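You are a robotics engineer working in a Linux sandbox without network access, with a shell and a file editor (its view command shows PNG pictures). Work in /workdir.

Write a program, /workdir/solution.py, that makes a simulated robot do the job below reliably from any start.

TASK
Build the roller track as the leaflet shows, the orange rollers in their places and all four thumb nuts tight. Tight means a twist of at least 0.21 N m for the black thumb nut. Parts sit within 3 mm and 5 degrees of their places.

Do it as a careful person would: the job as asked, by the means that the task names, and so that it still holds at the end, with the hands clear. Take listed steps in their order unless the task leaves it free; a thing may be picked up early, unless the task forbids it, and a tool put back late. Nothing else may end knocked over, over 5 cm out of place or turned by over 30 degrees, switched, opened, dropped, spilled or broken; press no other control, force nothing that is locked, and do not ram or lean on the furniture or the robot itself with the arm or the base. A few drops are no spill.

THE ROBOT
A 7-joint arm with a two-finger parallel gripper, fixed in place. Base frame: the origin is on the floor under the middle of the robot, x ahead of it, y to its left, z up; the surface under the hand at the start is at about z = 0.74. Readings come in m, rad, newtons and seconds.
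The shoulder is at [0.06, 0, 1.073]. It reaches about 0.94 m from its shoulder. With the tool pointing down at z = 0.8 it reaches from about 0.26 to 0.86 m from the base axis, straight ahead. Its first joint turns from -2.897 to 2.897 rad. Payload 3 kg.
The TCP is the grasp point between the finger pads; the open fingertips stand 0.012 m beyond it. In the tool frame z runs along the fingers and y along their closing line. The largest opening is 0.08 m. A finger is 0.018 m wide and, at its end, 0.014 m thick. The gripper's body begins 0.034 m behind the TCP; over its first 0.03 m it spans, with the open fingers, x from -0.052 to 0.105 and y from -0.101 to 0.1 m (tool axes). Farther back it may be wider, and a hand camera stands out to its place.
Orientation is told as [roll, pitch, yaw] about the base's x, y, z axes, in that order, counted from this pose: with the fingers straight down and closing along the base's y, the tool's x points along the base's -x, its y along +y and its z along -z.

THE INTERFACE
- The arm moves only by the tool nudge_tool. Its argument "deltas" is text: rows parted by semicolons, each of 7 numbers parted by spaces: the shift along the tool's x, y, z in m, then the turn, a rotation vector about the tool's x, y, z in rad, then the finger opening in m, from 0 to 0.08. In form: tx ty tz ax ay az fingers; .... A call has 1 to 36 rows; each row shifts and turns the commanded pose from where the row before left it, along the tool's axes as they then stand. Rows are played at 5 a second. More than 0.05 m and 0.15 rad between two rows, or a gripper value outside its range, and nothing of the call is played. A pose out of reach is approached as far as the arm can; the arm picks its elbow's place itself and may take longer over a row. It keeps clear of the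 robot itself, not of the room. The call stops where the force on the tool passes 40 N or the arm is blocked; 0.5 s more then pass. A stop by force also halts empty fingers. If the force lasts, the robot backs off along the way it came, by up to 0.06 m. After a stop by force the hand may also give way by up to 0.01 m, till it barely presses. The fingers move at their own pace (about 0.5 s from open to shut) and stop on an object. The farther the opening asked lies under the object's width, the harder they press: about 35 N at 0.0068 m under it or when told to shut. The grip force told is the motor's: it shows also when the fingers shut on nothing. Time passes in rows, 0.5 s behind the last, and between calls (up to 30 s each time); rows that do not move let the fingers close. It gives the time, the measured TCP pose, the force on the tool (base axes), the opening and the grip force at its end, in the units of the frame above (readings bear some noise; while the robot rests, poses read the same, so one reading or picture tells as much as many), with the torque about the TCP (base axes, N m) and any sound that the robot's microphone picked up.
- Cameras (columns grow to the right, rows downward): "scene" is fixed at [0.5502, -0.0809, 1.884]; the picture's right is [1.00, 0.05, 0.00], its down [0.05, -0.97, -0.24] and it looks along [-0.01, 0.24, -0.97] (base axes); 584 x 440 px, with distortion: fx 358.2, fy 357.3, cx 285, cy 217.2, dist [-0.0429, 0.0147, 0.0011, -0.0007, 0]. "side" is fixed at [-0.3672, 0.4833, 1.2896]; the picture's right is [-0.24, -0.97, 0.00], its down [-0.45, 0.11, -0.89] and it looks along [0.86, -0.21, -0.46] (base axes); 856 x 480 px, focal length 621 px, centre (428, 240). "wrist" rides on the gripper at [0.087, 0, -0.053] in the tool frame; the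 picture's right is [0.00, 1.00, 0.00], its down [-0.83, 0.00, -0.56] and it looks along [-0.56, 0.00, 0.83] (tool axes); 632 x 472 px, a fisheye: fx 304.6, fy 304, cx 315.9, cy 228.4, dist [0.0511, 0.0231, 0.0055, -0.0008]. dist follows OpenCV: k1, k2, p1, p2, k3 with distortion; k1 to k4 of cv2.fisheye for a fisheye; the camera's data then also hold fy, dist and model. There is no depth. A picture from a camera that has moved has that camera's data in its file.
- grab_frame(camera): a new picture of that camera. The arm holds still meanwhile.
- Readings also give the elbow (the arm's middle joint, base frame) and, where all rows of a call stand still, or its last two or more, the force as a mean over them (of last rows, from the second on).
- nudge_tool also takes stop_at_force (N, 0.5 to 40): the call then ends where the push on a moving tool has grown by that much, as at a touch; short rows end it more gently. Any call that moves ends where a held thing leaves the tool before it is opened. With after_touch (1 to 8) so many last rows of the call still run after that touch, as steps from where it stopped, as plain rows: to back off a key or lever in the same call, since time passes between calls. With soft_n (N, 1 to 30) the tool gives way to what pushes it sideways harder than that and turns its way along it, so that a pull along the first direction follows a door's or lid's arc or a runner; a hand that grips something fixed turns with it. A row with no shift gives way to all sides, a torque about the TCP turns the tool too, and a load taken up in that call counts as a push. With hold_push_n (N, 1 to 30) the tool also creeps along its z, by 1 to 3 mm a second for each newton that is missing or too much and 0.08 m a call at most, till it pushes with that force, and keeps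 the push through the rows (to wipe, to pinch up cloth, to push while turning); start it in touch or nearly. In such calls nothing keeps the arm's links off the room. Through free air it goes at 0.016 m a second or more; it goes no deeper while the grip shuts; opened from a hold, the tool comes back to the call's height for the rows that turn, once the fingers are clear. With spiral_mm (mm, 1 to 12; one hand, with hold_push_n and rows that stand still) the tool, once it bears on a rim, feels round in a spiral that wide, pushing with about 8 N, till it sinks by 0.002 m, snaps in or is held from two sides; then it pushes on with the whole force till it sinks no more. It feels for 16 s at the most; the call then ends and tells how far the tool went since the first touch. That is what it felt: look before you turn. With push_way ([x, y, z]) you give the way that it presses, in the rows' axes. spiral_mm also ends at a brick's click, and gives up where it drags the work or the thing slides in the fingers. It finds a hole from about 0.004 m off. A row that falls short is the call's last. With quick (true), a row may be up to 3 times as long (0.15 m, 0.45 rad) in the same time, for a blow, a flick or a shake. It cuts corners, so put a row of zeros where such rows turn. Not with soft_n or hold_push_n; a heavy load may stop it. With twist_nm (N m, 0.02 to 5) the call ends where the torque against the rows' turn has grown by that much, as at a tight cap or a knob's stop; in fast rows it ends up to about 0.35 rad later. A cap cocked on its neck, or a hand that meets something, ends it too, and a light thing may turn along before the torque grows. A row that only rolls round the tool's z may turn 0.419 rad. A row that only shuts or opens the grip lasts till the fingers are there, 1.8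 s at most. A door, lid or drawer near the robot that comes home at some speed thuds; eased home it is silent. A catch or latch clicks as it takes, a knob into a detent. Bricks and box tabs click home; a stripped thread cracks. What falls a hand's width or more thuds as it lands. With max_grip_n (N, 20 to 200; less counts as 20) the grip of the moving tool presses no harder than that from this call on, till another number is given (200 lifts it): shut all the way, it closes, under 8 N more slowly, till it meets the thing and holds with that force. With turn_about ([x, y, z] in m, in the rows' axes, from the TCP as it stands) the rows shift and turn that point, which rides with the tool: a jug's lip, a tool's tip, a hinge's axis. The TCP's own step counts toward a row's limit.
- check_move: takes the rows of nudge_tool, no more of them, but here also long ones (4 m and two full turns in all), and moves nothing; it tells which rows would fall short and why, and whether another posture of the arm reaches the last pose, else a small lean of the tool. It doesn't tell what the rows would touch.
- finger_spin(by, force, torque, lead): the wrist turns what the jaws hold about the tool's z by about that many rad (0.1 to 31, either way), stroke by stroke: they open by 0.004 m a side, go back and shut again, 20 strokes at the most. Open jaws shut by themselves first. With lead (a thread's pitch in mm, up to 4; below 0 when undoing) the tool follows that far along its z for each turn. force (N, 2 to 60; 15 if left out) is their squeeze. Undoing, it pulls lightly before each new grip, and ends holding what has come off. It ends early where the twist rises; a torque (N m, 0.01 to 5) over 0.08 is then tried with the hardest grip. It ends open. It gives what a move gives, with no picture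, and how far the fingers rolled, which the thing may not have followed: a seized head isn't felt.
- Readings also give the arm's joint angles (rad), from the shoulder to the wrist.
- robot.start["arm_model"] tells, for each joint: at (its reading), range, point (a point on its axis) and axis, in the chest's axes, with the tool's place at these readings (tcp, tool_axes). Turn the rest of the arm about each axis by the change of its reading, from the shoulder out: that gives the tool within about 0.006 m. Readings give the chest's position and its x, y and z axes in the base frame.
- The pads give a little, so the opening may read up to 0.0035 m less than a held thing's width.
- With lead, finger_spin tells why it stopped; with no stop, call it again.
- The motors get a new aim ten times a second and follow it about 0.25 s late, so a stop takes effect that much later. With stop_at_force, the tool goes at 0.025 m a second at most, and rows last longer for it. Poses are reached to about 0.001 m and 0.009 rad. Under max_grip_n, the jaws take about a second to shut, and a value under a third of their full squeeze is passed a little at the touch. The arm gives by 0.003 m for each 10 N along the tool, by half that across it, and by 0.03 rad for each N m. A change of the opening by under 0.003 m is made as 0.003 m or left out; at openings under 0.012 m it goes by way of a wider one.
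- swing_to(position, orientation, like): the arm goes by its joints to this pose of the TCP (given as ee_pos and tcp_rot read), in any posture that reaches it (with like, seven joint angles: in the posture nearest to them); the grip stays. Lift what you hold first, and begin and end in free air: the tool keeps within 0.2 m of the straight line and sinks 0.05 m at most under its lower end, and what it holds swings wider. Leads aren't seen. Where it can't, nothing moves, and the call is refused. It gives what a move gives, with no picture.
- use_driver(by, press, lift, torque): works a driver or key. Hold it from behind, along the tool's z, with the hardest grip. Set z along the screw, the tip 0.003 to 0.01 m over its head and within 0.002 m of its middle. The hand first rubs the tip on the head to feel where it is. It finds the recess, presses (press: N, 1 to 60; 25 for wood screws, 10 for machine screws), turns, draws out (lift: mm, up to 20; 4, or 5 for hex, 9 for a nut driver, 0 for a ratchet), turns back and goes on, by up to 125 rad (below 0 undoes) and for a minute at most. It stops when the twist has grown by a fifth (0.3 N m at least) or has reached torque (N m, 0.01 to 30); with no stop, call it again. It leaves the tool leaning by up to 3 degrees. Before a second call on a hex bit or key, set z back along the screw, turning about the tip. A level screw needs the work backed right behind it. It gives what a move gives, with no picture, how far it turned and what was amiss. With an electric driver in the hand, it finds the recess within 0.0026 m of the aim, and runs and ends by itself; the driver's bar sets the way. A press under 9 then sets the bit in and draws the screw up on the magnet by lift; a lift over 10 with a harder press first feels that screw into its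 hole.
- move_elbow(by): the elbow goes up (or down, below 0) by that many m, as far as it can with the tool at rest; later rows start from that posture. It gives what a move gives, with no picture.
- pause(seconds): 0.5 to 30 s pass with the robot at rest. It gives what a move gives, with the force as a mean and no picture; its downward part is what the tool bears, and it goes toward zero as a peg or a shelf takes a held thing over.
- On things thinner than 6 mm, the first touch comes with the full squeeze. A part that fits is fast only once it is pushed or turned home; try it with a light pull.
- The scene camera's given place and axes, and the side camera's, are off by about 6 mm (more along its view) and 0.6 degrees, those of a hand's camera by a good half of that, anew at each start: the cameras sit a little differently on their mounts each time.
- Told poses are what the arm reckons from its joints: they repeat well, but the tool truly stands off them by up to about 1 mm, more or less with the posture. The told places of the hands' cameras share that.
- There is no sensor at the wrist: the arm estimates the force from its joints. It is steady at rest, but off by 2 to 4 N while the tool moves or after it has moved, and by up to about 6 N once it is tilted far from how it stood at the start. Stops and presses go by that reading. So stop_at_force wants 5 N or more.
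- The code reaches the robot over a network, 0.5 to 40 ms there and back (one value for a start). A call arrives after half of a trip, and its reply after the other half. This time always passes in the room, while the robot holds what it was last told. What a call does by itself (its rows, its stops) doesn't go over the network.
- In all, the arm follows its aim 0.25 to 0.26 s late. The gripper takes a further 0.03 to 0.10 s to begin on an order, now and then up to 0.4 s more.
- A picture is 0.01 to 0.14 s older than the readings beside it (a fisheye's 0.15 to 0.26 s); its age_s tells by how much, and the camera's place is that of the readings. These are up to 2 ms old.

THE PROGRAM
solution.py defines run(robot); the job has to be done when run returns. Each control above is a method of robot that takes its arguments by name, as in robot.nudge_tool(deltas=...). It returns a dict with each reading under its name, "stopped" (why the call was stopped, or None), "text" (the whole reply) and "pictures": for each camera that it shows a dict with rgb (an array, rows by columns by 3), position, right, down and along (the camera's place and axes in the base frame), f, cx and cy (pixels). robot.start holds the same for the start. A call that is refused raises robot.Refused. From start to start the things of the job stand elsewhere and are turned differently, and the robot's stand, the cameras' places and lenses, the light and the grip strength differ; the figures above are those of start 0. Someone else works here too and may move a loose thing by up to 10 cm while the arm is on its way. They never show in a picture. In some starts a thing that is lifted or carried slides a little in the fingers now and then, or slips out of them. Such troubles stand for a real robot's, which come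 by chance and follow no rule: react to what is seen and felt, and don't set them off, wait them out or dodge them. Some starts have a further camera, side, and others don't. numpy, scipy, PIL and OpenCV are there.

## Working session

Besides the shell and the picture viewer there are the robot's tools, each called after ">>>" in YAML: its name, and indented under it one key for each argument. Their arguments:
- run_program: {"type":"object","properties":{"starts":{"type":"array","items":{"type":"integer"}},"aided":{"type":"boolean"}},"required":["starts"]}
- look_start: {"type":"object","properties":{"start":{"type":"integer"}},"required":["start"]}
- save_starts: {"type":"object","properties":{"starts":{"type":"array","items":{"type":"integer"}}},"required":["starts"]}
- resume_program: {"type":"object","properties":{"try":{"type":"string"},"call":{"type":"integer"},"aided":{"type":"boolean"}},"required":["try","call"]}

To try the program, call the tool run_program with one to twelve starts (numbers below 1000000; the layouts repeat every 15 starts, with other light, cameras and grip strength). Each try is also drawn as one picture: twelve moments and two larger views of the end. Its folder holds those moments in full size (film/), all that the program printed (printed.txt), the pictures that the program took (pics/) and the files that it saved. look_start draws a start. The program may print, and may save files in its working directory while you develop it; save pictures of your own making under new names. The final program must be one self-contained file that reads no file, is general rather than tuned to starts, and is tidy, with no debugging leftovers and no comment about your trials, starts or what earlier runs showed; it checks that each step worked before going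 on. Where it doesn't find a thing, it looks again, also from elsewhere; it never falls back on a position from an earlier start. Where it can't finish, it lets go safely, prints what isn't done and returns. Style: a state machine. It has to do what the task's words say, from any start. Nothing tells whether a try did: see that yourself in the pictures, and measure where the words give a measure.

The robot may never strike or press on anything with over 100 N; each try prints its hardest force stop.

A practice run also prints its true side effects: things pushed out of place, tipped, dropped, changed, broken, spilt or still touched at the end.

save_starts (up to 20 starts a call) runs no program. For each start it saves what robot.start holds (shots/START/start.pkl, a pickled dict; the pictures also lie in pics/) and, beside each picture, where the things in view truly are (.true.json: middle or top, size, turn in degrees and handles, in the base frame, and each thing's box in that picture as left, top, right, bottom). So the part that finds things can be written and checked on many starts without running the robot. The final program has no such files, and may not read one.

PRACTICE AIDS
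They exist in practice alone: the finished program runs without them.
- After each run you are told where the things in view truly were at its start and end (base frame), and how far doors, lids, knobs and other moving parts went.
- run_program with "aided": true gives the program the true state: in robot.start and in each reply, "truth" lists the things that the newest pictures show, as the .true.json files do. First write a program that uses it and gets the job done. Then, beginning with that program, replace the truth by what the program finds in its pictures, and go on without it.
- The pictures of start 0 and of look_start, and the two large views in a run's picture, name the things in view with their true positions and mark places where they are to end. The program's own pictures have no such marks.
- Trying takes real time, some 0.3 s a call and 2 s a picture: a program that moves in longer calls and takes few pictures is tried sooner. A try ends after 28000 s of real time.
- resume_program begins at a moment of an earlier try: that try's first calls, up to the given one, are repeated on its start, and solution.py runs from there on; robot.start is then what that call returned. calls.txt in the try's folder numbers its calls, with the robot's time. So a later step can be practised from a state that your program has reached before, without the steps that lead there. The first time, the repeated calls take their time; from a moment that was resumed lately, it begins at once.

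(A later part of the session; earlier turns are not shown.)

```bash
cd /workdir && cat src/a_geometry.py src/b_view.py
```

```text
import copy
from dataclasses import dataclass, field
from functools import cached_property

import cv2
import numpy as np
from scipy.ndimage import maximum_filter
from scipy.spatial.transform import Rotation

# ------------------------------------------------------------------ geometry

X, Y, Z = np.eye(3)
DEG = np.pi / 180
FINGERS_DOWN = np.diag([-1.0, 1.0, -1.0])


def turn(vector):
    return Rotation.from_rotvec(vector).as_matrix()


def turn_of(matrix):
    return Rotation.from_matrix(matrix).as_rotvec()


def pose(place=(0, 0, 0), axes=np.eye(3)):
    result = np.eye(4)
    result[:3, :3], result[:3, 3] = axes, place
    return result


def flat_pose(place, yaw):
    return pose(place, turn(Z * yaw))


def inverse(a):
    return pose(-a[:3, :3].T @ a[:3, 3], a[:3, :3].T)


def apply(a, points):
    return np.asarray(points) @ a[:3, :3].T + a[:3, 3]


def shifted(a, step):
    return pose(a[:3, 3] + step, a[:3, :3])


def changed(a, step):
    """The pose after a shift and a turn along and about its own axes."""
    return a @ pose(step[:3], turn(step[3:6]))


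def yaw_of(a):
    return np.arctan2(a[1, 0], a[0, 0])


def wrap(angle):
    return (angle + np.pi) % (2 * np.pi) - np.pi


def heading(yaw):
    return np.array([np.cos(yaw), np.sin(yaw), 0.0])


def unit(vectors):
    return vectors / np.maximum(np.linalg.norm(vectors, axis=-1, keepdims=True), 1e-12)


def gap(a, b):
    """The level distance between two points."""
    return float(np.hypot(a[0] - b[0], a[1] - b[1]))


def hand_axes(yaw, tilt=0.0, lean=0.0):
    """Tool axes: the camera faces along yaw, tilt raises its side, lean swings the fingers to the left."""
    return turn(Z * yaw) @ turn(X * lean) @ turn(Y * tilt) @ FINGERS_DOWN


@dataclass
class Box:
    pose: np.ndarray
    half: np.ndarray

    @staticmethod
    def spanning(xs, ys, zs):
        ends = np.array([xs, ys, zs], float)
        return Box(pose(ends.mean(1)), abs(ends[:, 1] - ends[:, 0]) / 2)

    def at(self, carrier):
        return Box(carrier @ self.pose, self.half)

    def grown(self, margin):
        return Box(self.pose, self.half + margin)

    def pieces(self, most):
        """The corners of each piece, when the box is cut into pieces no longer than most."""
        cuts = np.stack(np.meshgrid(*[np.linspace(-h, h, int(2 * h / most) + 2) for h in self.half]), -1)
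        corners = np.lib.stride_tricks.sliding_window_view(apply(self.pose, cuts), (2, 2, 2), (0, 1, 2))
        return corners.reshape(-1, 3, 8).transpose(0, 2, 1)

    def distance(self, points):
        """Signed distances of the points from the surface."""
        over = abs(apply(inverse(self.pose), points)) - self.half
        return np.linalg.norm(np.maximum(over, 0), axis=-1) + np.minimum(over.max(-1), 0)

    def blocks(self, eye, points, beyond=1.0):
        """Which sight lines from the eye to the points, prolonged by that factor, meet the box."""
        into = inverse(self.pose)
        start = apply(into, eye)
        way = apply(into, points) - start
        way = np.where(abs(way) < 1e-12, 1e-12, way)
        a, b = (-self.half - start) / way, (self.half - start) / way
        enter, leave = np.minimum(a, b).max(-1), np.maximum(a, b).min(-1)
        return (enter < leave) & (enter < beyond) & (leave > 0)

    def skin(self, step):
        """Points all over the surface."""
        grid = np.stack(np.meshgrid(*[np.linspace(-h, h, int(2 * h / step) + 2) for h in self.half]), -1)
        grid = grid.reshape(-1, 3)
        return apply(self.pose, grid[np.isclose(abs(grid), self.half).any(1)])


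def hidden(boxes, eye, points, beyond=1.0):
    result = np.zeros(np.shape(points)[:-1], bool)
    for box in boxes:
        result |= box.blocks(eye, points, beyond)
    return result


# ------------------------------------------------------------------ the robot's build

SHOULDER = np.array([0.06, 0.0, 1.073])
FINGERTIP = 0.012
CAMERA_IN_HAND = pose([0.0866, 0.0, -0.0532], np.array([[0, -0.827, -0.5622], [1, 0, 0], [0, -0.5622, 0.827]]))
HAND_BODY = [Box.spanning((-0.023, 0.023), (-0.102, 0.102), (-0.050, -0.034)),
             Box.spanning((-0.029, 0.029), (-0.104, 0.104), (-0.100, -0.050))]
PALM = Box.spanning((-0.023, 0.020), (-0.104, 0.104), (-0.100, -0.035))
HAND_FITTINGS = [Box.spanning((-0.053, -0.025), (-0.018, 0.018), (-0.085, -0.041)),
                 Box.spanning((0.073, 0.114), (-0.015, 0.015), (-0.087, -0.046)),
                 Box.spanning((0.025, 0.080), (-0.008, 0.008), (-0.100, -0.068)),
                 Box.spanning((-0.050, 0.050), (-0.050, 0.050), (-0.220, -0.100))]


def finger_boxes(opening):
    boxes = []
    for side in (-1, 1):
        for thick, ys, zs in ((0.009, (0.0, 0.0145), (-0.006, FINGERTIP)), (0.010, (0.006, 0.021), (-0.015, -0.004)),
                              (0.011, (0.012, 0.027), (-0.034, -0.013))):
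            boxes.append(Box.spanning((-thick, thick), side * (opening / 2 + np.array(ys)), zs))
    return boxes


def reach_left(tool):
    """How much farther the arm could stretch at this pose of the tool."""
    wrist = tool[:3, 3] - 0.207 * tool[:3, 2] - SHOULDER
    along = wrist @ tool[:3, 2]
    return 0.7194 - np.hypot(np.sqrt(wrist @ wrist - along ** 2) - 0.088, along)


def bearing(place):
    """The direction from the shoulder to a place."""
    return np.arctan2(place[1] - SHOULDER[1], place[0] - SHOULDER[0])


def wrist_turn(tool):
    """How far the hand is turned from facing away from the shoulder, counted the way its last joint can go."""
    across = tool[:3, 1]
    facing = np.arctan2(-across[0], across[1]) - bearing(tool[:3, 3] - 0.207 * tool[:3, 2])
    return wrap(facing - 0.785) + 0.785


# ------------------------------------------------------------------ pictures and edge fitting

BLUE = (-1.0, 0.0, 1.0)
YELLOW = (0.0, 1.0, -1.6)
RED = (1.0, -2.0, 0.0)
BRIGHT = (0.5, 0.5, 0.5)
DARK = (-0.8, -0.7, -0.4)
ANY = (0.0, 0.0, 0.0)


def sample(image, pixels):
    """An image's values at a table of pixels."""
    if pixels.size == 0:
        return np.zeros(pixels.shape[:2] + image.shape[2:])
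    return cv2.remap(image, np.ascontiguousarray(pixels, np.float32), None, cv2.INTER_LINEAR)


def contrast(inner, outer, colour):
    """How clearly the two sides of edges differ in the way that their colours ask for."""
    drop = inner - outer
    strength = np.where(colour.any(-1), (drop * colour).sum(-1), np.linalg.norm(drop, axis=-1))
    return strength / np.sqrt((inner + outer).mean(-1) / 2 + 20)


class View:
    """A picture with its camera. For the wrist camera, mount is its true pose within its told pose."""

    def __init__(self, picture, mount=np.eye(4), opening=None):
        axes = np.array([picture["right"], picture["down"], picture["along"]], float).T
        self.told = pose(picture["position"], Rotation.from_matrix(axes).as_matrix())
        self.pose = self.told @ mount
        self.focal = np.array([picture["f"], picture.get("fy", picture["f"])], float)
        self.centre = np.array([picture["cx"], picture["cy"]], float)
        self.dist = np.array(picture.get("dist", np.zeros(5)), float)
        self.fisheye = picture.get("model") == "fisheye"
        self.image = cv2.GaussianBlur(np.asarray(picture["rgb"], np.float32), (0, 0), 0.7)
        self.tool = None if opening is None else self.told @ inverse(CAMERA_IN_HAND)
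        self.opening = opening
        self.covers = []
        if opening is not None:
            self.covers = [box.grown(0.0008).at(self.tool) for box in finger_boxes(opening)]
            self.covers.append(PALM.at(self.tool))

    @property
    def eye(self):
        return self.pose[:3, 3]

    @cached_property
    def clear(self):
        """For each pixel, whether it shows the room rather than the hand."""
        mask = self.holds(np.dstack(np.meshgrid(*map(np.arange, self.image.shape[1::-1])))).astype(np.float32)
        for box in self.covers:
            for corners in self.project(box.pieces(0.03)):
                cv2.fillConvexPoly(mask, cv2.convexHull(corners.astype(np.int32)), 0)
        return mask

    def moved(self, new_pose):
        other = copy.copy(self)
        other.pose = new_pose
        other.__dict__.pop("clear", None)
        return other

    def without(self, boxes):
        """The view, less whatever lies in or behind the boxes."""
        other = self.moved(self.pose)
        other.covers = [*self.covers, *boxes]
        return other

    def project(self, points):
        x, y, z = np.moveaxis(apply(inverse(self.pose), points), -1, 0)
        k = self.dist
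        if self.fisheye:
            radius = np.hypot(x, y) + 1e-12
            angle = np.minimum(np.arctan2(radius, z), 1.5)
            scale = angle * np.polyval([k[3], k[2], k[1], k[0], 1], angle ** 2) / radius
            a, b = x * scale, y * scale
        else:
            z = np.maximum(z, 0.6 * np.hypot(x, y) + 1e-6)
            a, b = x / z, y / z
            r2 = a * a + b * b
            scale = np.polyval([k[4], k[1], k[0], 1], r2)
            a, b = (a * scale + 2 * k[2] * a * b + k[3] * (r2 + 2 * a * a),
                    b * scale + k[2] * (r2 + 2 * b * b) + 2 * k[3] * a * b)
        return np.stack([a, b], -1) * self.focal + self.centre

    def holds(self, pixels, border=3):
        """Which pixels lie within the picture."""
        size = np.array(self.image.shape[1::-1])
        inside = ((pixels > border) & (pixels < size - 1 - border)).all(-1)
        if self.fisheye:
            inside &= np.linalg.norm(pixels - self.centre, axis=-1) < 1.17 * self.focal[0] - border
        return inside

    def sees(self, points):
        return self.holds(self.project(points)) & ~hidden(self.covers, self.eye, points)

    def colours(self, pixels):
        return sample(self.image, pixels)


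@dataclass
class Edges:
    """Sample points on a shape's visible edges, in its own axes."""
    points: np.ndarray
    along: np.ndarray
    inward: np.ndarray
    colour: np.ndarray   # the mix of red, green and blue that is stronger on the inward side, or ANY
    group: np.ndarray

    @staticmethod
    def line(a, b, inward, count, colour=ANY, group=0):
        a, b = np.array(a, float), np.array(b, float)
        share = (np.arange(count)[:, None] + 0.7) / (count + 0.4)
        return Edges(a + share * (b - a), np.tile(unit(b - a), (count, 1)), np.tile(inward, (count, 1)),
                     np.tile(colour, (count, 1)), np.full(count, group))

    @staticmethod
    def circle(middle, axis, radius, count, colour=ANY, group=0, side=0):
        """A rim. Inward is toward its middle or, with side, along its axis."""
        u = unit(np.cross(axis, Y))
        angle = (np.arange(count)[:, None] + 0.5) * 2 * np.pi / count
        spoke = np.cos(angle) * u + np.sin(angle) * np.cross(axis, u)
        return Edges(middle + radius * spoke, np.cross(axis, spoke), np.tile(side * axis, (count, 1)) if side else -spoke,
                     np.tile(colour, (count, 1)), np.full(count, group))

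    @staticmethod
    def flanks(eye, axis, ends, radius, count, colour=ANY, group=0):
        """The two outlines of a cylinder about an axis through the origin."""
        toward = eye - (eye @ axis) * axis
        cosine = min(radius / max(np.linalg.norm(toward), 1e-6), 0.99)
        lines = []
        for sign in (-1, 1):
            spoke = cosine * unit(toward) + sign * np.sqrt(1 - cosine ** 2) * np.cross(axis, unit(toward))
            lines.append(Edges.line(ends[0] * axis + radius * spoke, ends[1] * axis + radius * spoke, -spoke, count,
                                    colour, group))
        return Edges.joined(lines)

    @staticmethod
    def silhouette(eye, surface, count, colour=ANY, group=0):
        """The outline of a stout solid about the origin, from points all over its surface."""
        u = unit(np.cross(eye, [0.1, 0.2, 0.9]))
        v = np.cross(unit(eye), u)
        flat = (surface @ u + 1j * surface @ v) / ((eye - surface) @ unit(eye))
        sector = (np.angle(flat) % (2 * np.pi) * count / (2 * np.pi)).astype(int) % count
        order = np.lexsort((abs(flat), sector))
        rim = order[np.r_[np.diff(sector[order]) > 0, True]]
        way = np.roll(flat[rim], -1) - np.roll(flat[rim], 1)
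        along = unit(way.real[:, None] * u + way.imag[:, None] * v)
        return Edges(surface[rim], along, np.cross(unit(eye), along), np.tile(colour, (len(rim), 1)),
                     np.full(len(rim), group))

    @staticmethod
    def joined(parts):
        return Edges(*[np.concatenate(values) for values in zip(*[vars(part).values() for part in parts])])

    def only(self, keep):
        return Edges(*[values[keep] for values in vars(self).values()])

    def outward(self, eye):
        """Directions across the edges and across the sight lines, pointing off the inward side."""
        across = unit(np.cross(self.points - eye, self.along))
        return across * -np.sign((across * self.inward).sum(1))[:, None]


def edges_in_view(view, outline, place):
    """The edges that the view shows of a shape at this pose, with their pixels and outward normals."""
    eye = apply(inverse(place), view.eye)
    edges = outline(eye)
    outward = edges.outward(eye)
    margin = outward * np.linalg.norm(edges.points - eye, axis=1)[:, None] * 2 / view.focal[0]
    keep = view.sees(apply(place, edges.points + margin)) & view.sees(apply(place, edges.points - margin))
    edges, outward = edges.only(keep), outward[keep]
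    pixels = view.project(apply(place, edges.points))
    normals = unit(view.project(apply(place, edges.points + 1e-4 * edges.along)) - pixels)[:, ::-1] * [1, -1]
    normals *= np.sign(((view.project(apply(place, edges.points + 1e-4 * outward)) - pixels) * normals).sum(1))[:, None]
    return edges, pixels, normals


def edge_strength(view, edges, pixels, normals, reach):
    """How much like its edge the picture looks across each sample point: offsets in pixels, and strengths."""
    offsets = np.arange(-reach - 1, reach + 1.01, 0.5)
    spots = pixels[:, None] + offsets[None, :, None] * normals[:, None]
    sideways = normals[:, None, ::-1] * [1, -1]
    profile = sum(view.colours(spots + k * sideways) for k in (-1, 0, 1)) / 3
    strength = contrast(profile[:, :-4], profile[:, 4:], edges.colour[:, None])
    return offsets[2:-2], strength * view.holds(spots[:, 2:-2], 1)


@dataclass
class Matches:
    edges: Edges
    pixels: np.ndarray
    normals: np.ndarray
    weights: np.ndarray

    def misses(self, view, place):
        return ((view.project(apply(place, self.edges.points)) - self.pixels) * self.normals).sum(1)


def match_edges(view, outline, place, reach):
    """For each visible sample point, the best edge in the picture within reach pixels of it."""
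    edges, pixels, normals = edges_in_view(view, outline, place)
    offsets, strength = edge_strength(view, edges, pixels, normals, reach + 0.5)
    left, middle, right = strength[:, :-2], strength[:, 1:-1], strength[:, 2:]
    peaks = np.where((middle >= left) & (middle > right), middle, 0)
    best = np.argmax(peaks * np.exp(-0.5 * (offsets[1:-1] / reach) ** 2), axis=1)
    a, b, c, height = (values[np.arange(len(best)), best] for values in (left, middle, right, peaks))
    found = offsets[1:-1][best] + np.clip(0.25 * (a - c) / np.minimum(a - 2 * b + c, -1e-9), -0.5, 0.5)
    return Matches(edges, pixels + found[:, None] * normals, normals, np.clip(height - 0.4, 0, 1))


def solve(misses, weights, start, spread, noise):
    """Robust least squares. misses(x) are in pixels, and x is held to zero with these standard deviations."""
    x = start.copy()
    now = misses(x)
    slopes = np.stack([(misses(x + 1e-5 * step) - now) / 1e-5 for step in np.eye(len(x))], 1)
    for _ in range(6):
        rest = now + slopes @ (x - start)
        trust = weights / (1 + (rest / noise) ** 2) ** 2
        normal = slopes.T @ (slopes * trust[:, None]) + np.diag(1 / spread ** 2)
        x -= np.linalg.solve(normal, slopes.T @ (trust * rest) + x / spread ** 2)
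    return x, np.sqrt(np.diag(np.linalg.inv(normal)))


@dataclass
class Fit:
    pose: np.ndarray
    doubt: np.ndarray    # standard deviations of its shifts and turns
    hits: np.ndarray     # for each sample point, how well an edge lies on it
    groups: np.ndarray

    def share(self, *groups):
        """The share of the visible sample points (of these groups) that lie on an edge."""
        hits = self.hits[np.isin(self.groups, groups)] if groups else self.hits
        return float(hits.sum() / max(len(hits), 4))


def fit_pose(views, outline, guess, spread, reaches=(6, 4, 2.5, 1.5, 1.5), start=None):
    """Lays a shape's edges onto the pictures. It may leave the guess by spread along and about its own axes."""
    x = np.zeros(6) if start is None else np.array(start, float)
    spread = np.maximum(spread, 1e-6)
    for reach in reaches:
        matches = [match_edges(view, outline, changed(guess, x), reach) for view in views]
        weights = np.concatenate([m.weights for m in matches])

        def misses(step):
            return np.concatenate([m.misses(view, changed(guess, step)) for m, view in zip(matches, views)])

        x, doubt = solve(misses, weights, x, spread, 0.6 * reach)
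    hits = np.minimum(2 * weights, 1) * (abs(misses(x)) < 1.2)
    return Fit(changed(guess, x), doubt, hits, np.concatenate([m.edges.group for m in matches]))


def edges_met(view, outline, guess, steps, margin):
    """For each of many small changes of a pose (rows of steps), how many edges it meets, group by group."""
    eye = apply(inverse(changed(guess, steps.mean(0))), view.eye)
    edges = outline(eye)
    across = edges.outward(eye) * (margin + np.linalg.norm(edges.points - eye, axis=1)[:, None] / view.focal[0])
    turns = Rotation.from_rotvec(-steps[:, 3:]).as_matrix()
    inner, outer = (view.project(apply(guess, points @ turns + steps[:, None, :3]))
                    for points in (edges.points - across, edges.points + across))
    met = np.tanh(np.maximum(contrast(view.colours(inner), view.colours(outer), edges.colour), 0) / 4)
    seen = sample(view.clear, inner) * sample(view.clear, outer)
    groups = [seen * (edges.group == group) for group in np.unique(edges.group)]
    return sum((met * among).sum(1) / np.sqrt(among.sum(1) + 4) for among in groups)


def search_pose(views, outline, guess, steps, margin=0.0007):
    """The change of a pose, among the rows of steps, that meets the most edges."""
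    scores = [sum(edges_met(view, outline, guess, some, margin) for view in views) for some in np.array_split(steps, 7)]
    return steps[np.concatenate(scores).argmax()]


def step_grid(**ranges):
    """Rows of pose changes, such as x=(limit, step), for the shifts x, y, z and the turns roll, pitch, yaw."""
    axes = []
    for name in ("x", "y", "z", "roll", "pitch", "yaw"):
        limit, step = ranges.get(name, (0, 1))
        axes.append(np.arange(-round(limit / step), round(limit / step) + 1) * step)
    return np.stack(np.meshgrid(*axes, indexing="ij"), -1).reshape(-1, 6)
```

```bash
cd /workdir && cat src/c_shapes.py src/c_tparts.py src/d_arm.py src/e_map.py
```

```text
# ------------------------------------------------------------------ the track's frame

TABLE = 0.740
# The frame's own axes: the origin lies in the middle of its bars' top faces, x runs toward the end stop's slot.
FRAME_HEIGHT = 0.045
FRAME_END, BAR_INNER, BAR_OUTER, BAR_DEPTH = 0.161, 0.092, 0.114, 0.041
NOTCHES = -0.009 + 0.044 * np.arange(-3, 4)
SLOT = 0.149
STUDS = [np.array([x, y, 0.0]) for y in (-0.103, 0.103) for x in (-0.119, 0.101)]
STUD_TOP = 0.054
BARS = [Box.spanning((-FRAME_END, FRAME_END), (side * BAR_INNER, side * BAR_OUTER), (-BAR_DEPTH, 0)) for side in (-1, 1)]
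STUD_BOXES = [Box(pose(stud + Z * STUD_TOP / 2), np.array([0.0045, 0.0045, STUD_TOP / 2])) for stud in STUDS]
CROSS_BARS = [Box.spanning((x - 0.0125, x + 0.0125), (-BAR_INNER, BAR_INNER), (-0.041, -0.024)) for x in (-0.119, 0.101)]
LONG_EDGE, END_EDGE, NOTCH_EDGE, SLOT_EDGE = range(4)


def frame_edges():
    lines = []
    cuts = [-FRAME_END, *[x + side * 0.0043 for x in NOTCHES for side in (-1, 1)], SLOT - 0.0043]
    for s in (-1, 1):
        inner, outer = s * BAR_INNER, s * BAR_OUTER
        lines.append(Edges.line((-FRAME_END, outer, 0), (cuts[-1], outer, 0), (0, -s, -1), 50, BLUE))
        for y, way in ((inner, s), (outer, -s)):
            lines.append(Edges.line((-FRAME_END, y, -BAR_DEPTH), (FRAME_END, y, -BAR_DEPTH), (0, way, 1), 50, BLUE))
        for a, b in zip(cuts[::2], cuts[1::2]):
            lines.append(Edges.line((a, inner, 0), (b, inner, 0), (0, s, -1), 5, BLUE))
        for x, way in ((-FRAME_END, 1), (FRAME_END, -1)):
            for z, up in ((0, -1), (-BAR_DEPTH, 1)):
                lines.append(Edges.line((x, inner, z), (x, outer, z), (way, 0, up), 7, BLUE, END_EDGE))
            for y, across in ((inner, s), (outer, -s)):
                lines.append(Edges.line((x, y, -BAR_DEPTH), (x, y, 0), (way, across, 0), 10, BLUE, END_EDGE))
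        for way in (-1, 1):
            for x in NOTCHES + way * 0.0043:
                lines.append(Edges.line((x, inner, 0), (x, s * 0.104, 0), way * X, 3, (0, 0, 1), NOTCH_EDGE))
            x = SLOT + way * 0.0039
            lines.append(Edges.line((x, inner, 0), (x, outer, 0), way * X, 6, (0, 0, 1), SLOT_EDGE))
    return Edges.joined(lines)


FRAME_EDGES = frame_edges()


def frame_outline(eye):
    """The blue bars' outline, and the rims of the notch walls that face the eye."""
    edges = FRAME_EDGES
    sight = edges.points - eye
    beside = edges.outward(eye)
    outline = ~hidden(BARS, eye, edges.points + 0.0002 * beside, 9)
    outline &= ~hidden(BARS, eye, edges.points + 0.01 * np.linalg.norm(sight, axis=1)[:, None] * beside, 9)
    facing = (sight * edges.inward).sum(1) > 0.25 * abs(sight[:, 2])
    keep = np.where(edges.group < NOTCH_EDGE, outline, facing)
    return edges.only(keep & ~hidden(STUD_BOXES + CROSS_BARS, eye, edges.points - 0.002 * unit(sight)))


def calibrate(views, frame):
    """Finds the wrist camera's true mount, and the frame's pose, from pictures of the frame from several sides."""
    spread = np.r_[[0.006] * 3, [0.015] * 3, 0.05, 0.05, 0.00003, 0.002, 0.002, 0.1, [0.0003] * 3 * len(views)]
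    x = np.zeros(len(spread))

    def placed(x):
        return [view.moved(shifted(changed(view.told, x[:6]), x[12 + 3 * k:15 + 3 * k])) for k, view in enumerate(views)]

    for reach in (9, 6, 4, 2.5, 1.5, 1.5):
        matches = [match_edges(view, frame_outline, changed(frame, x[6:12]), reach) for view in placed(x)]

        def misses(x):
            return np.concatenate([m.misses(view, changed(frame, x[6:12])) for m, view in zip(matches, placed(x))])

        weights = np.concatenate([m.weights for m in matches])
        x, doubt = solve(misses, weights, x, spread, 0.6 * reach)
    share = np.mean(np.minimum(2 * weights, 1) * (abs(misses(x)) < 1.2))
    return changed(np.eye(4), x[:6]), changed(frame, x[6:12]), share


# ------------------------------------------------------------------ the loose parts
# A part's origin lies in its middle. Long parts run along their x; spacers and nuts stand along their z.

SIDES, ENDS, HOLES = range(3)
HOLE_X = 0.110


def roller_outline(eye):
    """The tube's flanks, and the lines where it meets its black caps."""
    parts = [Edges.flanks(eye, X, (-0.084, 0.084), 0.014, 40, ANY, SIDES)]
    for s in (-1, 1):
        rim = Edges.circle(s * 0.085 * X, X, 0.014, 32, BRIGHT, ENDS, -s)
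        parts.append(rim.only((rim.points * [0, 1, 1] * unit(eye - rim.points)).sum(1) > 0.003))
    return Edges.joined(parts)


def plate_outline(profile, half_width, colour, eye):
    """The outline of a plate of one colour. Its profile is convex, and runs from x on toward z."""
    corners = np.insert(np.array(profile, float), 1, 0, axis=1)
    runs = np.roll(corners, -1, 0) - corners
    normals = unit(np.cross(Y, runs))
    facing = ((eye - corners) * normals).sum(1) > 0
    lines = []
    for k, (corner, run) in enumerate(zip(corners, runs)):
        if facing[k] != facing[k - 1]:
            lines.append(Edges.line(corner - 0.8 * half_width * Y, corner + 0.8 * half_width * Y,
                                    -normals[k] - normals[k - 1], 8, colour, ENDS))
        for side in (-Y, Y):
            if facing[k] != (eye @ side > half_width):
                start = corner + half_width * side
                lines.append(Edges.line(start, start + run, -normals[k] - side, int(np.linalg.norm(run) * 140) + 1,
                                        colour, SIDES if abs(run[0]) > 0.1 else ENDS))
    return Edges.joined(lines)


def bar_holes(height):
    return [Edges.circle(np.array([s * HOLE_X, 0, height]), Z, 0.00505, 16, DARK, HOLES) for s in (-1, 1)]


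def keeper_outline(eye):
    top = [(-0.145, 0.0029), (0.145, 0.0029), (0.145, 0.003), (-0.145, 0.003)]
    return Edges.joined([plate_outline(top, 0.011, ANY, eye), *bar_holes(0.003)])


def rail_outline(eye):
    profile = [(-0.145, -0.006), (0.145, -0.006), (0.145, 0.006), (-0.145, 0.006)]
    return Edges.joined([plate_outline(profile, 0.011, YELLOW, eye), *bar_holes(0.006)])


def stop_outline(eye, radius=0.009):
    arc = [(0.114 - radius * (1 - np.cos(a)), 0.0375 - radius * (1 - np.sin(a))) for a in np.linspace(0, np.pi / 2, 5)]
    return plate_outline([(-0.114, -0.0375), (0.114, -0.0375), *arc, *[(-x, z) for x, z in arc[::-1]]], 0.004, RED, eye)


def spacer_outline(eye):
    up = 1 if eye[2] > 0 else -1
    end = Z * up * 0.011
    rim = Edges.circle(end, Z, 0.009, 24, ANY, ENDS)
    foot = Edges.circle(-end, Z, 0.009, 24, ANY, ENDS)
    foot.inward = np.tile(Z * up, (24, 1))
    facing = (foot.points[:, :2] * (eye - foot.points)[:, :2]).sum(1) > 0.002 * np.linalg.norm(eye)
    parts = [rim.only(~facing), foot.only(facing)]
    if abs(eye[2]) - 0.011 > 0.25 * np.linalg.norm(eye):
        parts.append(Edges.circle(end, Z, 0.0048, 16, DARK, HOLES))
    else:
        parts[0] = rim.only(facing if abs(eye[2]) < 0.011 else ~facing)
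    if np.hypot(*eye[:2]) > 0.25 * abs(eye[2]):
        parts.append(Edges.flanks(eye, Z, (-0.010, 0.010), 0.009, int(10 * np.hypot(*unit(eye)[:2])), ANY, SIDES))
    return Edges.joined(parts)


def nut_surface(top=0.009, low=-0.0017, base=0.01305, lobe=0.00187, fillet=0.0024):
    angle = np.arange(192) * 2 * np.pi / 192
    spokes = np.stack([np.cos(angle), np.sin(angle), 0 * angle], 1)
    radius = base + lobe * abs(np.cos(4 * angle))[:, None]
    rings = [spokes * (radius - fillet * (1 - np.cos(a))) + Z * (top - fillet * (1 - np.sin(a))) for a in np.linspace(0, 1.5, 5)]
    rings += [spokes * radius + Z * z for z in np.linspace(low, top - fillet, 8)[:-1]]
    return np.concatenate(rings)


NUT_SURFACE = nut_surface()


def nut_outline(eye):
    parts = [Edges.silhouette(eye, NUT_SURFACE, 48, DARK, SIDES)]
    if eye[2] - 0.009 > 0.2 * np.linalg.norm(eye):
        parts.append(Edges.circle(Z * 0.009, Z, 0.0042, 16, (-1.5, -1.5, -1.5), HOLES))
    return Edges.joined(parts)


def leaflet_outline(eye):
    w, h = 0.215, 0.2
    return Edges.joined([Edges.line((-w, 0, 0), (w, 0, 0), Z, 40, BRIGHT, SIDES),
                         *[Edges.line((s * w, 0, 0), (s * w, 0, h), -s * X, 20, BRIGHT, ENDS) for s in (-1, 1)]])

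# ------------------------------------------------------------------ moving the arm

ROW_SHIFT, ROW_TURN, ROWS_PER_CALL = 0.045, 0.14, 36
SHIFT_GRAIN, TURN_GRAIN = 0.0006, 0.005
WIDE = 0.08


def facing(tool):
    """The hand's yaw, counted on through the range of its last joint."""
    return bearing(tool[:3, 3] - 0.207 * tool[:3, 2]) + wrist_turn(tool)


def between(start, goal, share):
    """A pose on the straight way between two, turning the way that the wrist can."""
    first, last = facing(start), facing(goal)
    a, b = turn(-Z * first) @ start[:3, :3], turn(-Z * last) @ goal[:3, :3]
    axes = turn(Z * (first + share * (last - first))) @ a @ turn(share * turn_of(a.T @ b))
    return pose(start[:3, 3] + share * (goal[:3, 3] - start[:3, 3]), axes)


def apart(a, b):
    """How far two poses differ, a tenth of a metre out from their origins."""
    return np.linalg.norm(a[:3, 3] - b[:3, 3]) + 0.1 * np.linalg.norm(a[:3, :3] - b[:3, :3]) / np.sqrt(2)


def steps_to(start, goal, shift=ROW_SHIFT, angle=ROW_TURN):
    """Evenly spaced poses after start, up to goal."""
    marks = [between(start, goal, share) for share in np.linspace(0, 1, 9)]
    turning = 8 * max(np.linalg.norm(turn_of(a[:3, :3].T @ b[:3, :3])) for a, b in zip(marks, marks[1:]))
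    count = int(max(np.linalg.norm(goal[:3, 3] - start[:3, 3]) / shift, turning / angle) - 1e-6) + 1
    return [between(start, goal, (k + 1) / count) for k in range(count)]


class Arm:
    """The robot's readings, and the pose and opening that it was last told to take."""

    def __init__(self, robot):
        self.robot = robot
        self.read(robot.start)
        self.aim = self.tool
        self.opening = WIDE
        self.mount = np.eye(4)

    def read(self, reply):
        self.tool = pose(reply["ee_pos"], Rotation.from_euler("xyz", reply["tcp_rot"]).as_matrix() @ FINGERS_DOWN)
        self.force = np.array(reply["force"], float)
        self.torque = np.array(reply["wrist_torque"], float)
        self.width = reply["width"]
        self.stopped = reply.get("stopped")
        self.text = reply.get("text", "")

    def play(self, poses, **options):
        """Goes through the poses, one a row. Tells whether nothing stopped it."""
        for first in range(0, len(poses), ROWS_PER_CALL):
            path = [self.aim, *poses[first:first + ROWS_PER_CALL]]
            steps = [inverse(a) @ b for a, b in zip(path, path[1:])]
            steps = [np.r_[step[:3, 3], turn_of(step[:3, :3])] for step in steps]
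            rows = [" ".join(f"{value:.6f}" for value in (*step, self.opening)) for step in steps]
            self.read(self.robot.nudge_tool(deltas="; ".join(rows), **options))
            self.aim = path[-1]
            if self.stopped:
                passed = [changed(a, share * step) for a, step in zip(path, steps) for share in np.linspace(0, 1, 21)]
                self.aim = min(passed, key=lambda a: apart(a, self.tool))
                if apart(self.aim, self.tool) > 0.004:
                    self.aim = self.tool
                return False
            if "out of reach" in self.text:
                self.aim = self.tool
                return False
        return True

    def move(self, *goals, opening=None, shift=ROW_SHIFT, angle=ROW_TURN, rest=0, **options):
        """Goes straight from goal to goal, then stands still for rest rows."""
        if opening is not None:
            self.opening = opening
        poses = [self.aim]
        for goal in goals:
            poses += steps_to(poses[-1], goal, shift, angle)
        return self.play(poses[1:] + [poses[-1]] * rest, **options)

    def settle(self, *goals, **options):
        """Moves through free air and comes to rest at the last goal, as exactly as the arm can."""
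        for _ in range(3):
            if not self.move(*goals, rest=3, **options):
                return False
            shift = np.clip(self.aim[:3, 3] - self.tool[:3, 3], -SHIFT_GRAIN, SHIFT_GRAIN)
            twist = np.clip(turn_of(self.aim[:3, :3] @ self.tool[:3, :3].T), -TURN_GRAIN, TURN_GRAIN)
            self.aim = pose(self.tool[:3, 3] + shift, turn(twist) @ self.tool[:3, :3])
            goals = goals[-1:]
            if apart(self.aim, goals[0]) < 0.0003:
                break
        return True

    def look(self):
        picture = self.robot.grab_frame(camera="wrist")["pictures"]["wrist"]
        return View(picture, self.mount, self.width)

# ------------------------------------------------------------------ maps of the table

class Map:
    """A square of the room, as seen from straight above at one height."""

    def __init__(self, middle, half, cell):
        self.cell = cell
        self.corner = np.array(middle[:2]) - half
        steps = np.arange(int(2 * half / cell) + 1) * cell
        self.grid = np.stack(np.meshgrid(*(self.corner[:, None] + steps)), -1)

    def points(self, height):
        return np.dstack([self.grid, np.full(self.grid.shape[:2], height)])

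    def layer(self, view, height):
        """The view's colours at each cell, and where it has any."""
        pixels = view.project(self.points(height))
        sight = self.points(height) - view.eye
        return view.colours(pixels), sample(view.clear, pixels) * (unit(sight)[..., 2] ** 4 / (sight ** 2).sum(-1)).astype(np.float32)

    def blend(self, views, height, feature):
        """A feature of the colours, as a mean over the views in which near and steep ones count most."""
        total = weight = 0
        for view in views:
            colours, seen = self.layer(view, height)
            total, weight = total + seen * feature(colours), weight + seen
        return total / np.maximum(weight, 1e-6)

    def stencil(self, patches, yaw):
        """A filter from patches (x, y, length, width, weight), each of which gives its weighted mean."""
        size = int(max(np.hypot(abs(x) + a / 2, abs(y) + b / 2) for x, y, a, b, _ in patches) / self.cell) + 1
        u, v = np.meshgrid(*[np.arange(-size, size + 1) * self.cell] * 2)
        u, v = u * np.cos(yaw) + v * np.sin(yaw), v * np.cos(yaw) - u * np.sin(yaw)
        kernel = 0
        for x, y, length, width, weight in patches:
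            patch = np.clip((length / 2 - abs(u - x)) / self.cell + 0.5, 0, 1)
            patch *= np.clip((width / 2 - abs(v - y)) / self.cell + 0.5, 0, 1)
            kernel = kernel + weight * patch / patch.sum()
        return kernel.astype(np.float32)

    def matches(self, feature, patches, height, least, spacing, most, yaw_step=3 * DEG):
        """The places, with their scores, where patches that are alike after half a turn fit the feature best."""
        yaws = np.arange(0, np.pi, yaw_step)
        scores = np.array([cv2.filter2D(feature, -1, self.stencil(patches, yaw), borderType=cv2.BORDER_CONSTANT)
                           for yaw in yaws])
        best = scores.max(0)
        rows, columns = np.nonzero((best > least) & (best == maximum_filter(best, int(spacing / self.cell) * 2 + 1)))
        found = [(float(best[r, c]), flat_pose([*self.grid[r, c], height], yaws[scores[:, r, c].argmax()]))
                 for r, c in zip(rows, columns)]
        return sorted(found, key=lambda match: -match[0])[:most]


def ramp(values, low, high):
    return np.clip((values - low) / (high - low), 0, 1)


def tints(colours):
    """The logarithms of red over green and of blue over green."""
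    logs = np.log(colours + 4)
    return logs[..., 0] - logs[..., 1], logs[..., 2] - logs[..., 1]


def blueness(colours):
    red, blue = tints(colours)
    return ramp(blue - red, 0.45, 0.75) * ramp(colours[..., 2], 30, 50)


def find_frame(views):
    """The frame's pose, or None."""
    chart = Map(SHOULDER, 1.0, 0.005)
    patches = [(0, side * 0.103, 0.32, 0.03, 0.5) for side in (-1, 1)] + [(0, 0, 0.32, 0.1, -0.3)]
    blue = chart.blend(views, TABLE + FRAME_HEIGHT - BAR_DEPTH / 2, blueness)
    steps = step_grid(x=(0.027, 0.003), y=(0.012, 0.004), yaw=(3 * DEG, 1.5 * DEG))
    for _, rough in chart.matches(blue, patches, TABLE + FRAME_HEIGHT, 0.45, 0.1, 3):
        fits = []
        for guess in (rough, changed(rough, np.r_[0, 0, 0, Z * np.pi])):
            start = search_pose(views, frame_outline, guess, steps, 0.0015)
            fits.append(fit_pose(views[-1:], frame_outline, guess, [0.03, 0.03, 0.01, 0.02, 0.02, 0.1], start=start))
        best = max(fits, key=lambda fit: 2 * fit.share() + fit.share(NOTCH_EDGE, SLOT_EDGE))
        if best.share() > 0.5:
            return best
    return None
```

```bash
cd /workdir && cat dev.py sv.py devrun.py mk.sh pr.sh ex/s1.py t13.py t5.py
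```

```text
import sys,glob,json,pickle,os,time
sys.path.insert(0,'/workdir')
exec(''.join(open(f).read() for f in sorted(glob.glob('/workdir/src/[a-y]_*.py'))))
from mont import mont
np.set_printoptions(suppress=True,linewidth=160)
def pic(path):
    d=json.load(open(path.replace('.png','.json'))); d['rgb']=cv2.imread(path)[...,::-1]; return d
def show(view,items,scale=2,gain=1.5,crop=None):
    im=cv2.resize(cv2.convertScaleAbs(view.image[...,::-1],alpha=gain),None,fx=scale,fy=scale,interpolation=cv2.INTER_CUBIC)
    for outline,place in items:
        m=match_edges(view,outline,place,1.5); px=view.project(apply(place,m.edges.points)); ok=(m.weights>0.2)&(abs(m.misses(view,place))<1.2)
        for p,o in zip(px,ok): cv2.circle(im,tuple(np.round(((p+.5)*scale-.5)*8).astype(int).tolist()),9,(0,255,0) if o else (0,0,255),-1,cv2.LINE_AA,3)
    if crop: im=im[int(crop[1]*scale):int(crop[3]*scale),int(crop[0]*scale):int(crop[2]*scale)]
    return im
from dev import *
def run_dir(s): return f'runs/013_start{s}' if s<8 else f'runs/014_start{s}'
def truth_of(s): return json.load(open(f'shots/{s}/pics/000_scene.true.json'))['things']
def views_of(s,mount=np.eye(4)): return [View(pic(p),mount,0.08) for p in sorted(glob.glob(run_dir(s)+'/pics/*wrist.png'))]
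def cal_of(s):
    d=np.load(f'v/cal{s}.npz'); return d['M'],d['G']
if __name__=='__main__':
  for s in range(15):
    vs=views_of(s); f=find_frame(vs[:1]); t0=time.time()
    g=flat_pose([*f.pose[:2,3],TABLE+FRAME_HEIGHT],yaw_of(f.pose))
    M,G,sh=calibrate(vs[1:],g)
    M2,G2,sh2=calibrate([vs[i] for i in (2,3,4,7,8,9)],g)
    M3,G3,sh3=calibrate([vs[i] for i in (1,2,3,4,5,7,9)],g)
    fr=truth_of(s)[0]
    print(s,'M',(M[:3,3]*1e3).round(1),(turn_of(M[:3,:3])/DEG).round(2),'G-true',((G[:3,3]-[*fr['centre'][:2],.785])*1e3).round(1),(turn_of(G[:3,:3]@flat_pose(Z,fr['yaw']*DEG)[:3,:3].T)/DEG).round(2),'%.2f'%sh,
      '| dM',((M2-M)[:3,3]*1e3).round(1),((M3-M)[:3,3]*1e3).round(1),'%.0fs'%(time.time()-t0))
    np.savez(f'v/cal{s}.npz',M=M,G=G)

# ---- development wrapper
class Logged:
    def __init__(s, robot):
        s._r = robot; s.start = robot.start; s.Refused = robot.Refused; s.n = 0; s.truth = robot.start.get('truth')
    def __getattr__(s, name):
        f = getattr(s._r, name)
        def g(**k):
            s.n += 1
            o = f(**k)
            if o.get('truth'): s.truth = o['truth']
            kk = {a: b for a, b in k.items() if a != 'deltas'}
            if name == 'grab_frame': print(f'   #{s.n} grab', kk)
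            elif 'ee_pos' in o:
                print(f'   #{s.n} {name}', len(k.get('deltas', '').split(';')), kk, 't', o['time_s'], o['ee_pos'], o['tcp_rot'], 'F', o['force'], 'T', o['wrist_torque'], 'w', o['width'], o['grasp_force'], 'STOP' if o['stopped'] else '')
                extra = [l for l in o['text'].split('\n') if not l.startswith(('time_s', 'ee_pos', 'tcp_rot', 'force:', 'wrist_torque', 'width', 'grasp_force', 'joint', 'elbow', 'chest', 'truth'))]
                if extra: print('      |', ' | '.join(extra)[:900])
            else: print(f'   #{s.n} {name}', o['text'][:500])
            return o
        return g
VERBOSE = False
np.set_printoptions(suppress=True, linewidth=200, precision=4)
import builtins as _b
_log = open('log.txt', 'w')
def print(*a, **k):
    _b.print(*a, **k, file=_log); _log.flush()
#!/bin/bash
# experiment build: library + dev wrapper + experiment
cat src/[a-y]_*.py devrun.py "$@" > solution.py
#!/bin/bash
grep -v 'grab\|| mean force: [^|]*$' $1/log.txt | sed 's/nudge_tool//; s/stop_at_force/saf/; s/stopped in row \([0-9]*\): the force on the tool changed.*/touch row \1/' | cut -c1-${2:-260}
def viewpoint(eye, yaw, tilt):
    """The pose of the tool that brings the camera to a place, or as near as the arm reaches."""
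    axes = hand_axes(yaw, tilt)
    tool = pose(eye - axes @ CAMERA_IN_HAND[:3, 3], axes)
    while reach_left(tool) < 0.015:
        tool = shifted(tool, -0.01 * heading(bearing(tool[:3, 3])))
    while gap(tool[:3, 3], SHOULDER) < 0.3:
        tool = shifted(tool, 0.01 * heading(bearing(tool[:3, 3])))
    return tool

def run(robot):
    r = Logged(robot); a = Arm(r)
    first = View(robot.start['pictures']['wrist'], opening=a.width)
    f = find_frame([first]); print('frame', f.pose[:3, 3], yaw_of(f.pose))
    mid = f.pose[:3, 3] * [1, 1, 0]
    out = f.pose[:3, 1] * [1, 1, 0]; out = unit(out * np.sign(out @ (mid - SHOULDER)))
    left = np.cross(Z, out); yaw = np.arctan2(out[1], out[0])
    side = 1 if (a.tool[:3, 3] - mid) @ left > 0 else -1
    spots = [(side * s, -0.18, 1.10, 0, 12) for s in (0.38, 0.19, 0, -0.19, -0.38)]
    spots += [(-side * 0.36, -0.04, 1.08, 0, 12), (-side * 0.15, -0.03, 1.02, side * 90, 10), (0, -0.12, 1.0, 0, 10), (side * 0.15, -0.03, 1.02, -side * 90, 10), (side * 0.36, -0.04, 1.08, 0, 12)]
    for s, o, z, t, tilt in spots:
        g = viewpoint(mid + s * left + o * out + Z * z, yaw + t * DEG, tilt * DEG)
        print('turn', wrist_turn(g), 'reach', reach_left(g))
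        ok = a.settle(g); a.look()
from sv import *
import dev
def feats(c,tab):
    r,b=tints(c); r0,b0=tints(tab); return r-r0,b-b0,c[...,1]/tab[1]
ims=[]
for s in range(15):
    M,G=cal_of(s); vs=views_of(s,M)
    ang=yaw_of(G); ang+=np.pi*(np.cross(G[:3,0],G[:3,3])[2]<0); F=flat_pose([*G[:2,3],TABLE],ang)
    ch=Map(apply(F,[0,.2,0]),0.45,0.004)
    rgb=np.dstack([ch.blend(vs,TABLE+.005,lambda c:c[...,k]) for k in (0,1,2)])
    tab=np.median(sample(rgb,((apply(F,np.array([[[x,y,0] for x in (-.07,-.03,0.01,.05)] for y in (-.05,0,.05)]))[...,:2]-ch.corner)/ch.cell)).reshape(-1,3),0)
    r,b,l=feats(rgb,tab); pale=ramp(-r,0.03,0.08)*ramp(l,1.5,2)*ramp(-b,-.35,-.25)
    pat=[(0,.02,.43,.03,1),(0,-.01,.43,.016,-.7),(.235,.02,.03,.03,-.15),(-.235,.02,.03,.03,-.15)]
    best=max(((sc.max(),y,np.unravel_index(sc.argmax(),sc.shape)) for y in ang+np.arange(-40,41,2)*DEG for sc in [cv2.filter2D(pale.astype(np.float32),-1,ch.stencil(pat,y),borderType=0)]))
    g=flat_pose([*ch.grid[best[2]],TABLE],best[1])@pose(axes=turn(-X*28*DEG))
    out=[]
    for w in (.205,.21,.215,.22):
        def o(eye):
            return Edges.joined([Edges.line((-w, 0, 0), (w, 0, 0), Z, 40, BRIGHT, SIDES),*[Edges.line((k * w, 0, 0), (k * w, 0, .25), -k * X, 20, BRIGHT, ENDS) for k in (-1, 1)]])
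        f=fit_pose(vs,o,g,[.02,.02,.01,.1,.001,.05],(14,10,6,4,2,1.5)); out.append((f.share(),w,f))
    sh,w,f=max(out,key=lambda x:x[0]); L=inverse(F)@f.pose
    print(s,'%.2f'%best[0],'%.2f'%sh,w,(L[:3,3]*1e3).round(1),'yaw %.1f lean %.1f'%(yaw_of(L)/DEG,np.arccos(L[2,2])/DEG),'gap at studs', [round((L[1,3]+(x-L[0,3])*np.tan(yaw_of(L))-.114)*1e3) for x in (-.11,.11)])
from sv import *
ims=[]
for s in map(int,sys.argv[1:]):
    M,G=cal_of(s); vs=views_of(s,M)[1:]
    ch=Map(G[:3,3],0.7,0.002)
    rgb=np.dstack([ch.blend(vs,0.76,lambda c:c[...,k]) for k in (2,1,0)])
    ang=yaw_of(G); ang+=np.pi*(np.cross(G[:3,0],G[:3,3])[2]<0)
    R=cv2.getRotationMatrix2D((350,350),ang/DEG,1); rgb=cv2.warpAffine(rgb,R,(701,701))[::-1]
    ims.append(cv2.convertScaleAbs(rgb[210:520],alpha=1.4))
mont(ims,3,'v/a.png',0.95)
```

```bash
cd /workdir && python t5.py 0 1 2 7 9 11 12 13 14 && cat shots/7/pics/000_scene.true.json | head -c 2500; cat t11.py t10.py t7.py mont.py
```

```text
{"time_s": 0.0, "things": [{"name": "track frame", "centre": [0.581, 0.352, 0.789], "size": [0.322, 0.228, 0.099], "yaw": -38.0, "tilt": 0, "foot_top_z": [0.74, 0.839], "box": [196, 148, 313, 275]}, {"name": "grey track roller", "centre": [0.232, 0.53, 0.766], "size": [0.028, 0.028, 0.206], "yaw": 49.0, "tilt": 90, "foot_top_z": [0.752, 0.78], "box": [203, 309, 244, 385]}, {"name": "grey track roller", "centre": [0.29, 0.597, 0.766], "size": [0.028, 0.028, 0.206], "yaw": 49.0, "tilt": 90, "foot_top_z": [0.752, 0.78], "box": [173, 295, 215, 369]}, {"name": "grey track roller", "centre": [0.319, 0.63, 0.766], "size": [0.028, 0.028, 0.206], "yaw": 49.0, "tilt": 90, "foot_top_z": [0.752, 0.78], "box": [158, 288, 201, 361]}, {"name": "grey track roller", "centre": [0.376, 0.697, 0.766], "size": [0.028, 0.028, 0.206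], "yaw": 49.0, "tilt": 90, "foot_top_z": [0.752, 0.78], "box": [130, 275, 174, 346]}, {"name": "orange brake roller", "centre": [0.261, 0.564, 0.766], "size": [0.028, 0.028, 0.206], "yaw": 49.0, "tilt": 90, "foot_top_z": [0.752, 0.78], "box": [187, 302, 230, 376]}, {"name": "grey track roller", "centre": [0.405, 0.73, 0.766], "size": [0.028, 0.028, 0.206], "yaw": 49.0, "tilt": 90, "foot_top_z": [0.752, 0.78], "box": [116, 268, 160, 338]}, {"name": "orange brake roller", "centre": [0.347, 0.664, 0.766], "size": [0.028, 0.028, 0.206], "yaw": 49.0, "tilt": 90, "foot_top_z": [0.752, 0.78], "box": [143, 282, 187, 353]}, {"name": "axle keeper", "centre": [0.698, 0.134, 0.757], "size": [0.29, 0.022, 0.006], "yaw": 31.0, "tilt": 0, "foot_top_z": [0.754, 0.76], "box": [280, 129, 354, 191]}, {"name": "yellow guide rail", "centre": [0.75, 0.049, 0.76], "size": [0.29, 0.022, 0.012], "yaw": 31.0, "tilt": 0, "foot_top_z": [0.754, 0.766], "box": [301, 109, 375, 169]}, {"name": "axle keeper", "centre": [0.724, 0.091, 0.757], "size": [0.29, 0.022, 0.006], "yaw": 31.0, "tilt": 0, "foot_top_z": [0.754, 0.76], "box": [290, 119, 365, 180]}, {"name": "yellow guide rail", "centre": [0.776, 0.006, 0.76], "size": [0.29, 0.022, 0.012], "yaw": 31.0, "tilt": 0, "foot_top_z": [0.754, 0.766], "box": [311, 100, 385, 159]}, {"name": "red end stop", "centre": [0.803, -0.04, 0.784], "size": [0.228, 0.008, 0.075], "yaw": 31.0, "tilt": 0, "foot_top_z": [0.746, 0.821], "box": [330, 86, 390, 140]}, {"name": "white spacer", "centre": [0.458, 0.236, 0.751], "size": [0.018, 0.018, 0.022], "yaw": -66.0, "tilt": 0, "foot_top_z": [0.74, 0.762], "box": [304, 235, 310, 243]}, {"name": "white spafrom t10 import *
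keeper=keeper_outline; rail=rail_outline; stop=stop_outline
ims=[]
def go(f,w,o,g,sp,grid=None):
    v=V(f,w)
    if callable(g): g=g(v)
    st=None
    if grid is not None: st=search_pose([v],o,g,grid)
    r=fit_pose([v],o,g,sp,start=st); print(f,'%.2f'%r.share(),[round(r.share(k),2) for k in range(3)],r.pose[:3,3].round(4),'tool',(apply(inverse(v.tool),r.pose[:3,3])*1e3).round(1),(turn_of(g[:3,:3].T@r.pose[:3,:3])/DEG).round(1),(r.doubt*1e3).round(1))
    ims.append(show(v,[(o,r.pose)],2,1.8,(216,0,416,472)))
def held(dz,dx=0): return lambda v: flat_pose(v.tool[:3,3]+Z*dz+heading(facing(v.tool))*dx,facing(v.tool))
if __name__=='__main__':
  go('007_start0/pics/003',.04,roller_outline,flat_pose([.248,.436,.766],136*DEG),[.005,.005,.002,0,.01,.03])
  go('007_start0/pics/008',.027,roller_outline,held(0,.015),[.02,.001,.005,0,.05,.01],step_grid(x=(.02,.001),z=(.004,.001)))
  go('009_start0/pics/098',.03,stop,flat_pose([.852,-.075,.7835],28*DEG),[.005,.005,.002,0.01,.01,.03])
  go('009_start0/pics/105',.008,stop,held(-.03,.015),[.02,.001,.005,0.005,.05,.01],step_grid(x=(.03,.001),z=(.01,.001)))
  go('009_start0/pics/113',.04,keeper,flat_pose([.757,.104,.757],28*DEG),[.005,.005,.002,0.01,.01,.03])
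  go('009_start0/pics/121',.022,keeper,held(-.006,.02),[.02,.001,.005,0.005,.05,.01],step_grid(x=(.02,.001),z=(.004,.001)))
  mont(ims,6,'v/a.png')
from sv import *
from scipy.optimize import minimize
d=np.load('cal0.npz'); M=d['M']; G=d['G']
def V(f,w): return View(pic(f'runs/{f}_wrist.png'),M,w)
def zoom(v,o,P,s=4,n=400,gain=3,at=None):
    x,y=v.project(P[:3,3] if at is None else apply(P,at)); im=show(v,[(o,P)],s,gain); im=cv2.copyMakeBorder(im,n,n,n,n,0); return im[int(y*s)+n//2:int(y*s)+n*3//2,int(x*s)+n//2:int(x*s)+n*3//2]
if __name__=='__main__':
  sets=[]
  for f,w in (('010_start0/pics/240',.027),('010_start0/pics/248',.037),('010_start0/pics/251',.037),('010_start0/pics/254',.037),('011_start0/pics/054',.027)):
    v=V(f,w); sets.append(([v],pose(v.tool[:3,3]-Z*0.0),[.004,.004,.004,.03,.03,.3]))
  sets.append(([V('009_start0/pics/157',.08),V('009_start0/pics/209',.08),V('009_start0/pics/211',.08),V('009_start0/pics/204',.08)],pose([.4453,.1127,.749]),[.004,.004,.004,.01,.01,.3]))
  def make(p):
    S=nut_surface(0.0089,*p*1e-3)
    def o(eye):
        e=nut_outline(eye); return Edges.joined([Edges.silhouette(eye,S,48,DARK,SIDES),e.only(e.group==HOLES)])
    return o
  p0=np.array([-1.5,13,1.9,2.2]); P=[]
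  for vs,g,sp in sets:
    fs=[fit_pose(vs,make(p0),changed(g,[0,0,z,0,0,a]),sp,(10,6,4,2.5,1.5)) for a in np.arange(0,45,11.25)*DEG for z in (-.008,-.004,0)]
    f=max(fs,key=lambda f:f.share()); P.append(f.pose); print(f.share(),apply(inverse(G),f.pose[:3,3]))
  def cost(p):
    c=0;o=make(p)
    for (vs,g,sp),q in zip(sets,P):
        f=fit_pose(vs,o,q,sp,(2,1.5))
        for v in vs:
            m=match_edges(v,o,f.pose,2); c+=(m.weights*np.exp(-m.misses(v,f.pose)**2/1.0)).sum()/max(len(m.weights),1)
    return -c
  r=minimize(cost,p0,method='Nelder-Mead',options=dict(maxfev=100,initial_simplex=np.vstack([p0,p0+np.diag([1,.5,.5,1])]))); print(r.x,r.fun)
  ims=[]
  for (vs,g,sp),q in zip(sets,P):
    f=fit_pose(vs,make(r.x),q,sp,(2,1.5)); print(f.share(),apply(inverse(G),f.pose[:3,3]),f.pose[:3,2],f.doubt); ims+=[zoom(v,make(r.x),f.pose,gain=4) for v in vs[:3]]
  mont(ims,4,'v/a.png')
from sv import *
def crop(v,p,half=0.028,n=180,gain=3):
    z=unit(p-v.eye); x=unit(np.cross(z,Z+1e-3*Y)); y=np.cross(z,x)
    a,b=np.meshgrid(*[np.linspace(-half,half,n)]*2)
    px=v.project(p+a[...,None]*x+b[...,None]*y).astype(np.float32)
    return cv2.convertScaleAbs(cv2.remap(v.image,px[...,0],px[...,1],cv2.INTER_CUBIC)[...,::-1],alpha=gain)
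if __name__=='__main__':
  ims=[]
  for s,(c,r) in ((7,(1082-900,513-384)),(11,(1566-900,943-768)),(12,(606,1343-1152)),(12,(386,1407-1152)),(12,(538,1438-1152)),(0,(110,120))):
    M,G=cal_of(s); vs=views_of(s,M)[1:]
    ang=yaw_of(G); ang+=np.pi*(np.cross(G[:3,0],G[:3,3])[2]<0); F=flat_pose(G[:3,3],ang)
    p=apply(F,[-.26+c*.0006,-.09-r*.0006,-.028]); print(s,p)
    for v in vs: ims.append(crop(v,p))
  mont(ims,10,'v/a.png',1)
import sys, cv2, numpy as np
def mont(ims, cols, out, scale=1.0):
    ims=[cv2.resize(i,None,fx=scale,fy=scale,interpolation=cv2.INTER_CUBIC if scale>1 else cv2.INTER_AREA) if scale!=1 else i for i in ims]
    h=max(i.shape[0] for i in ims); w=max(i.shape[1] for i in ims)
    rows=(len(ims)+cols-1)//cols
    M=np.zeros((rows*h,cols*w,3),np.uint8)
    for k,i in enumerate(ims):
        r,c=divmod(k,cols); M[r*h:r*h+i.shape[0],c*w:c*w+i.shape[1]]=i
    cv2.imwrite(out,M)
if __name__=='__main__':
    out=sys.argv[1]; cols=int(sys.argv[2]); sc=float(sys.argv[3])
    ims=[]
    for f in sys.argv[4:]:
        i=cv2.imread(f); cv2.putText(i,f[-28:],(3,14),0,0.45,(0,255,255),1); ims.append(i)
    mont(ims,cols,out,sc)
```

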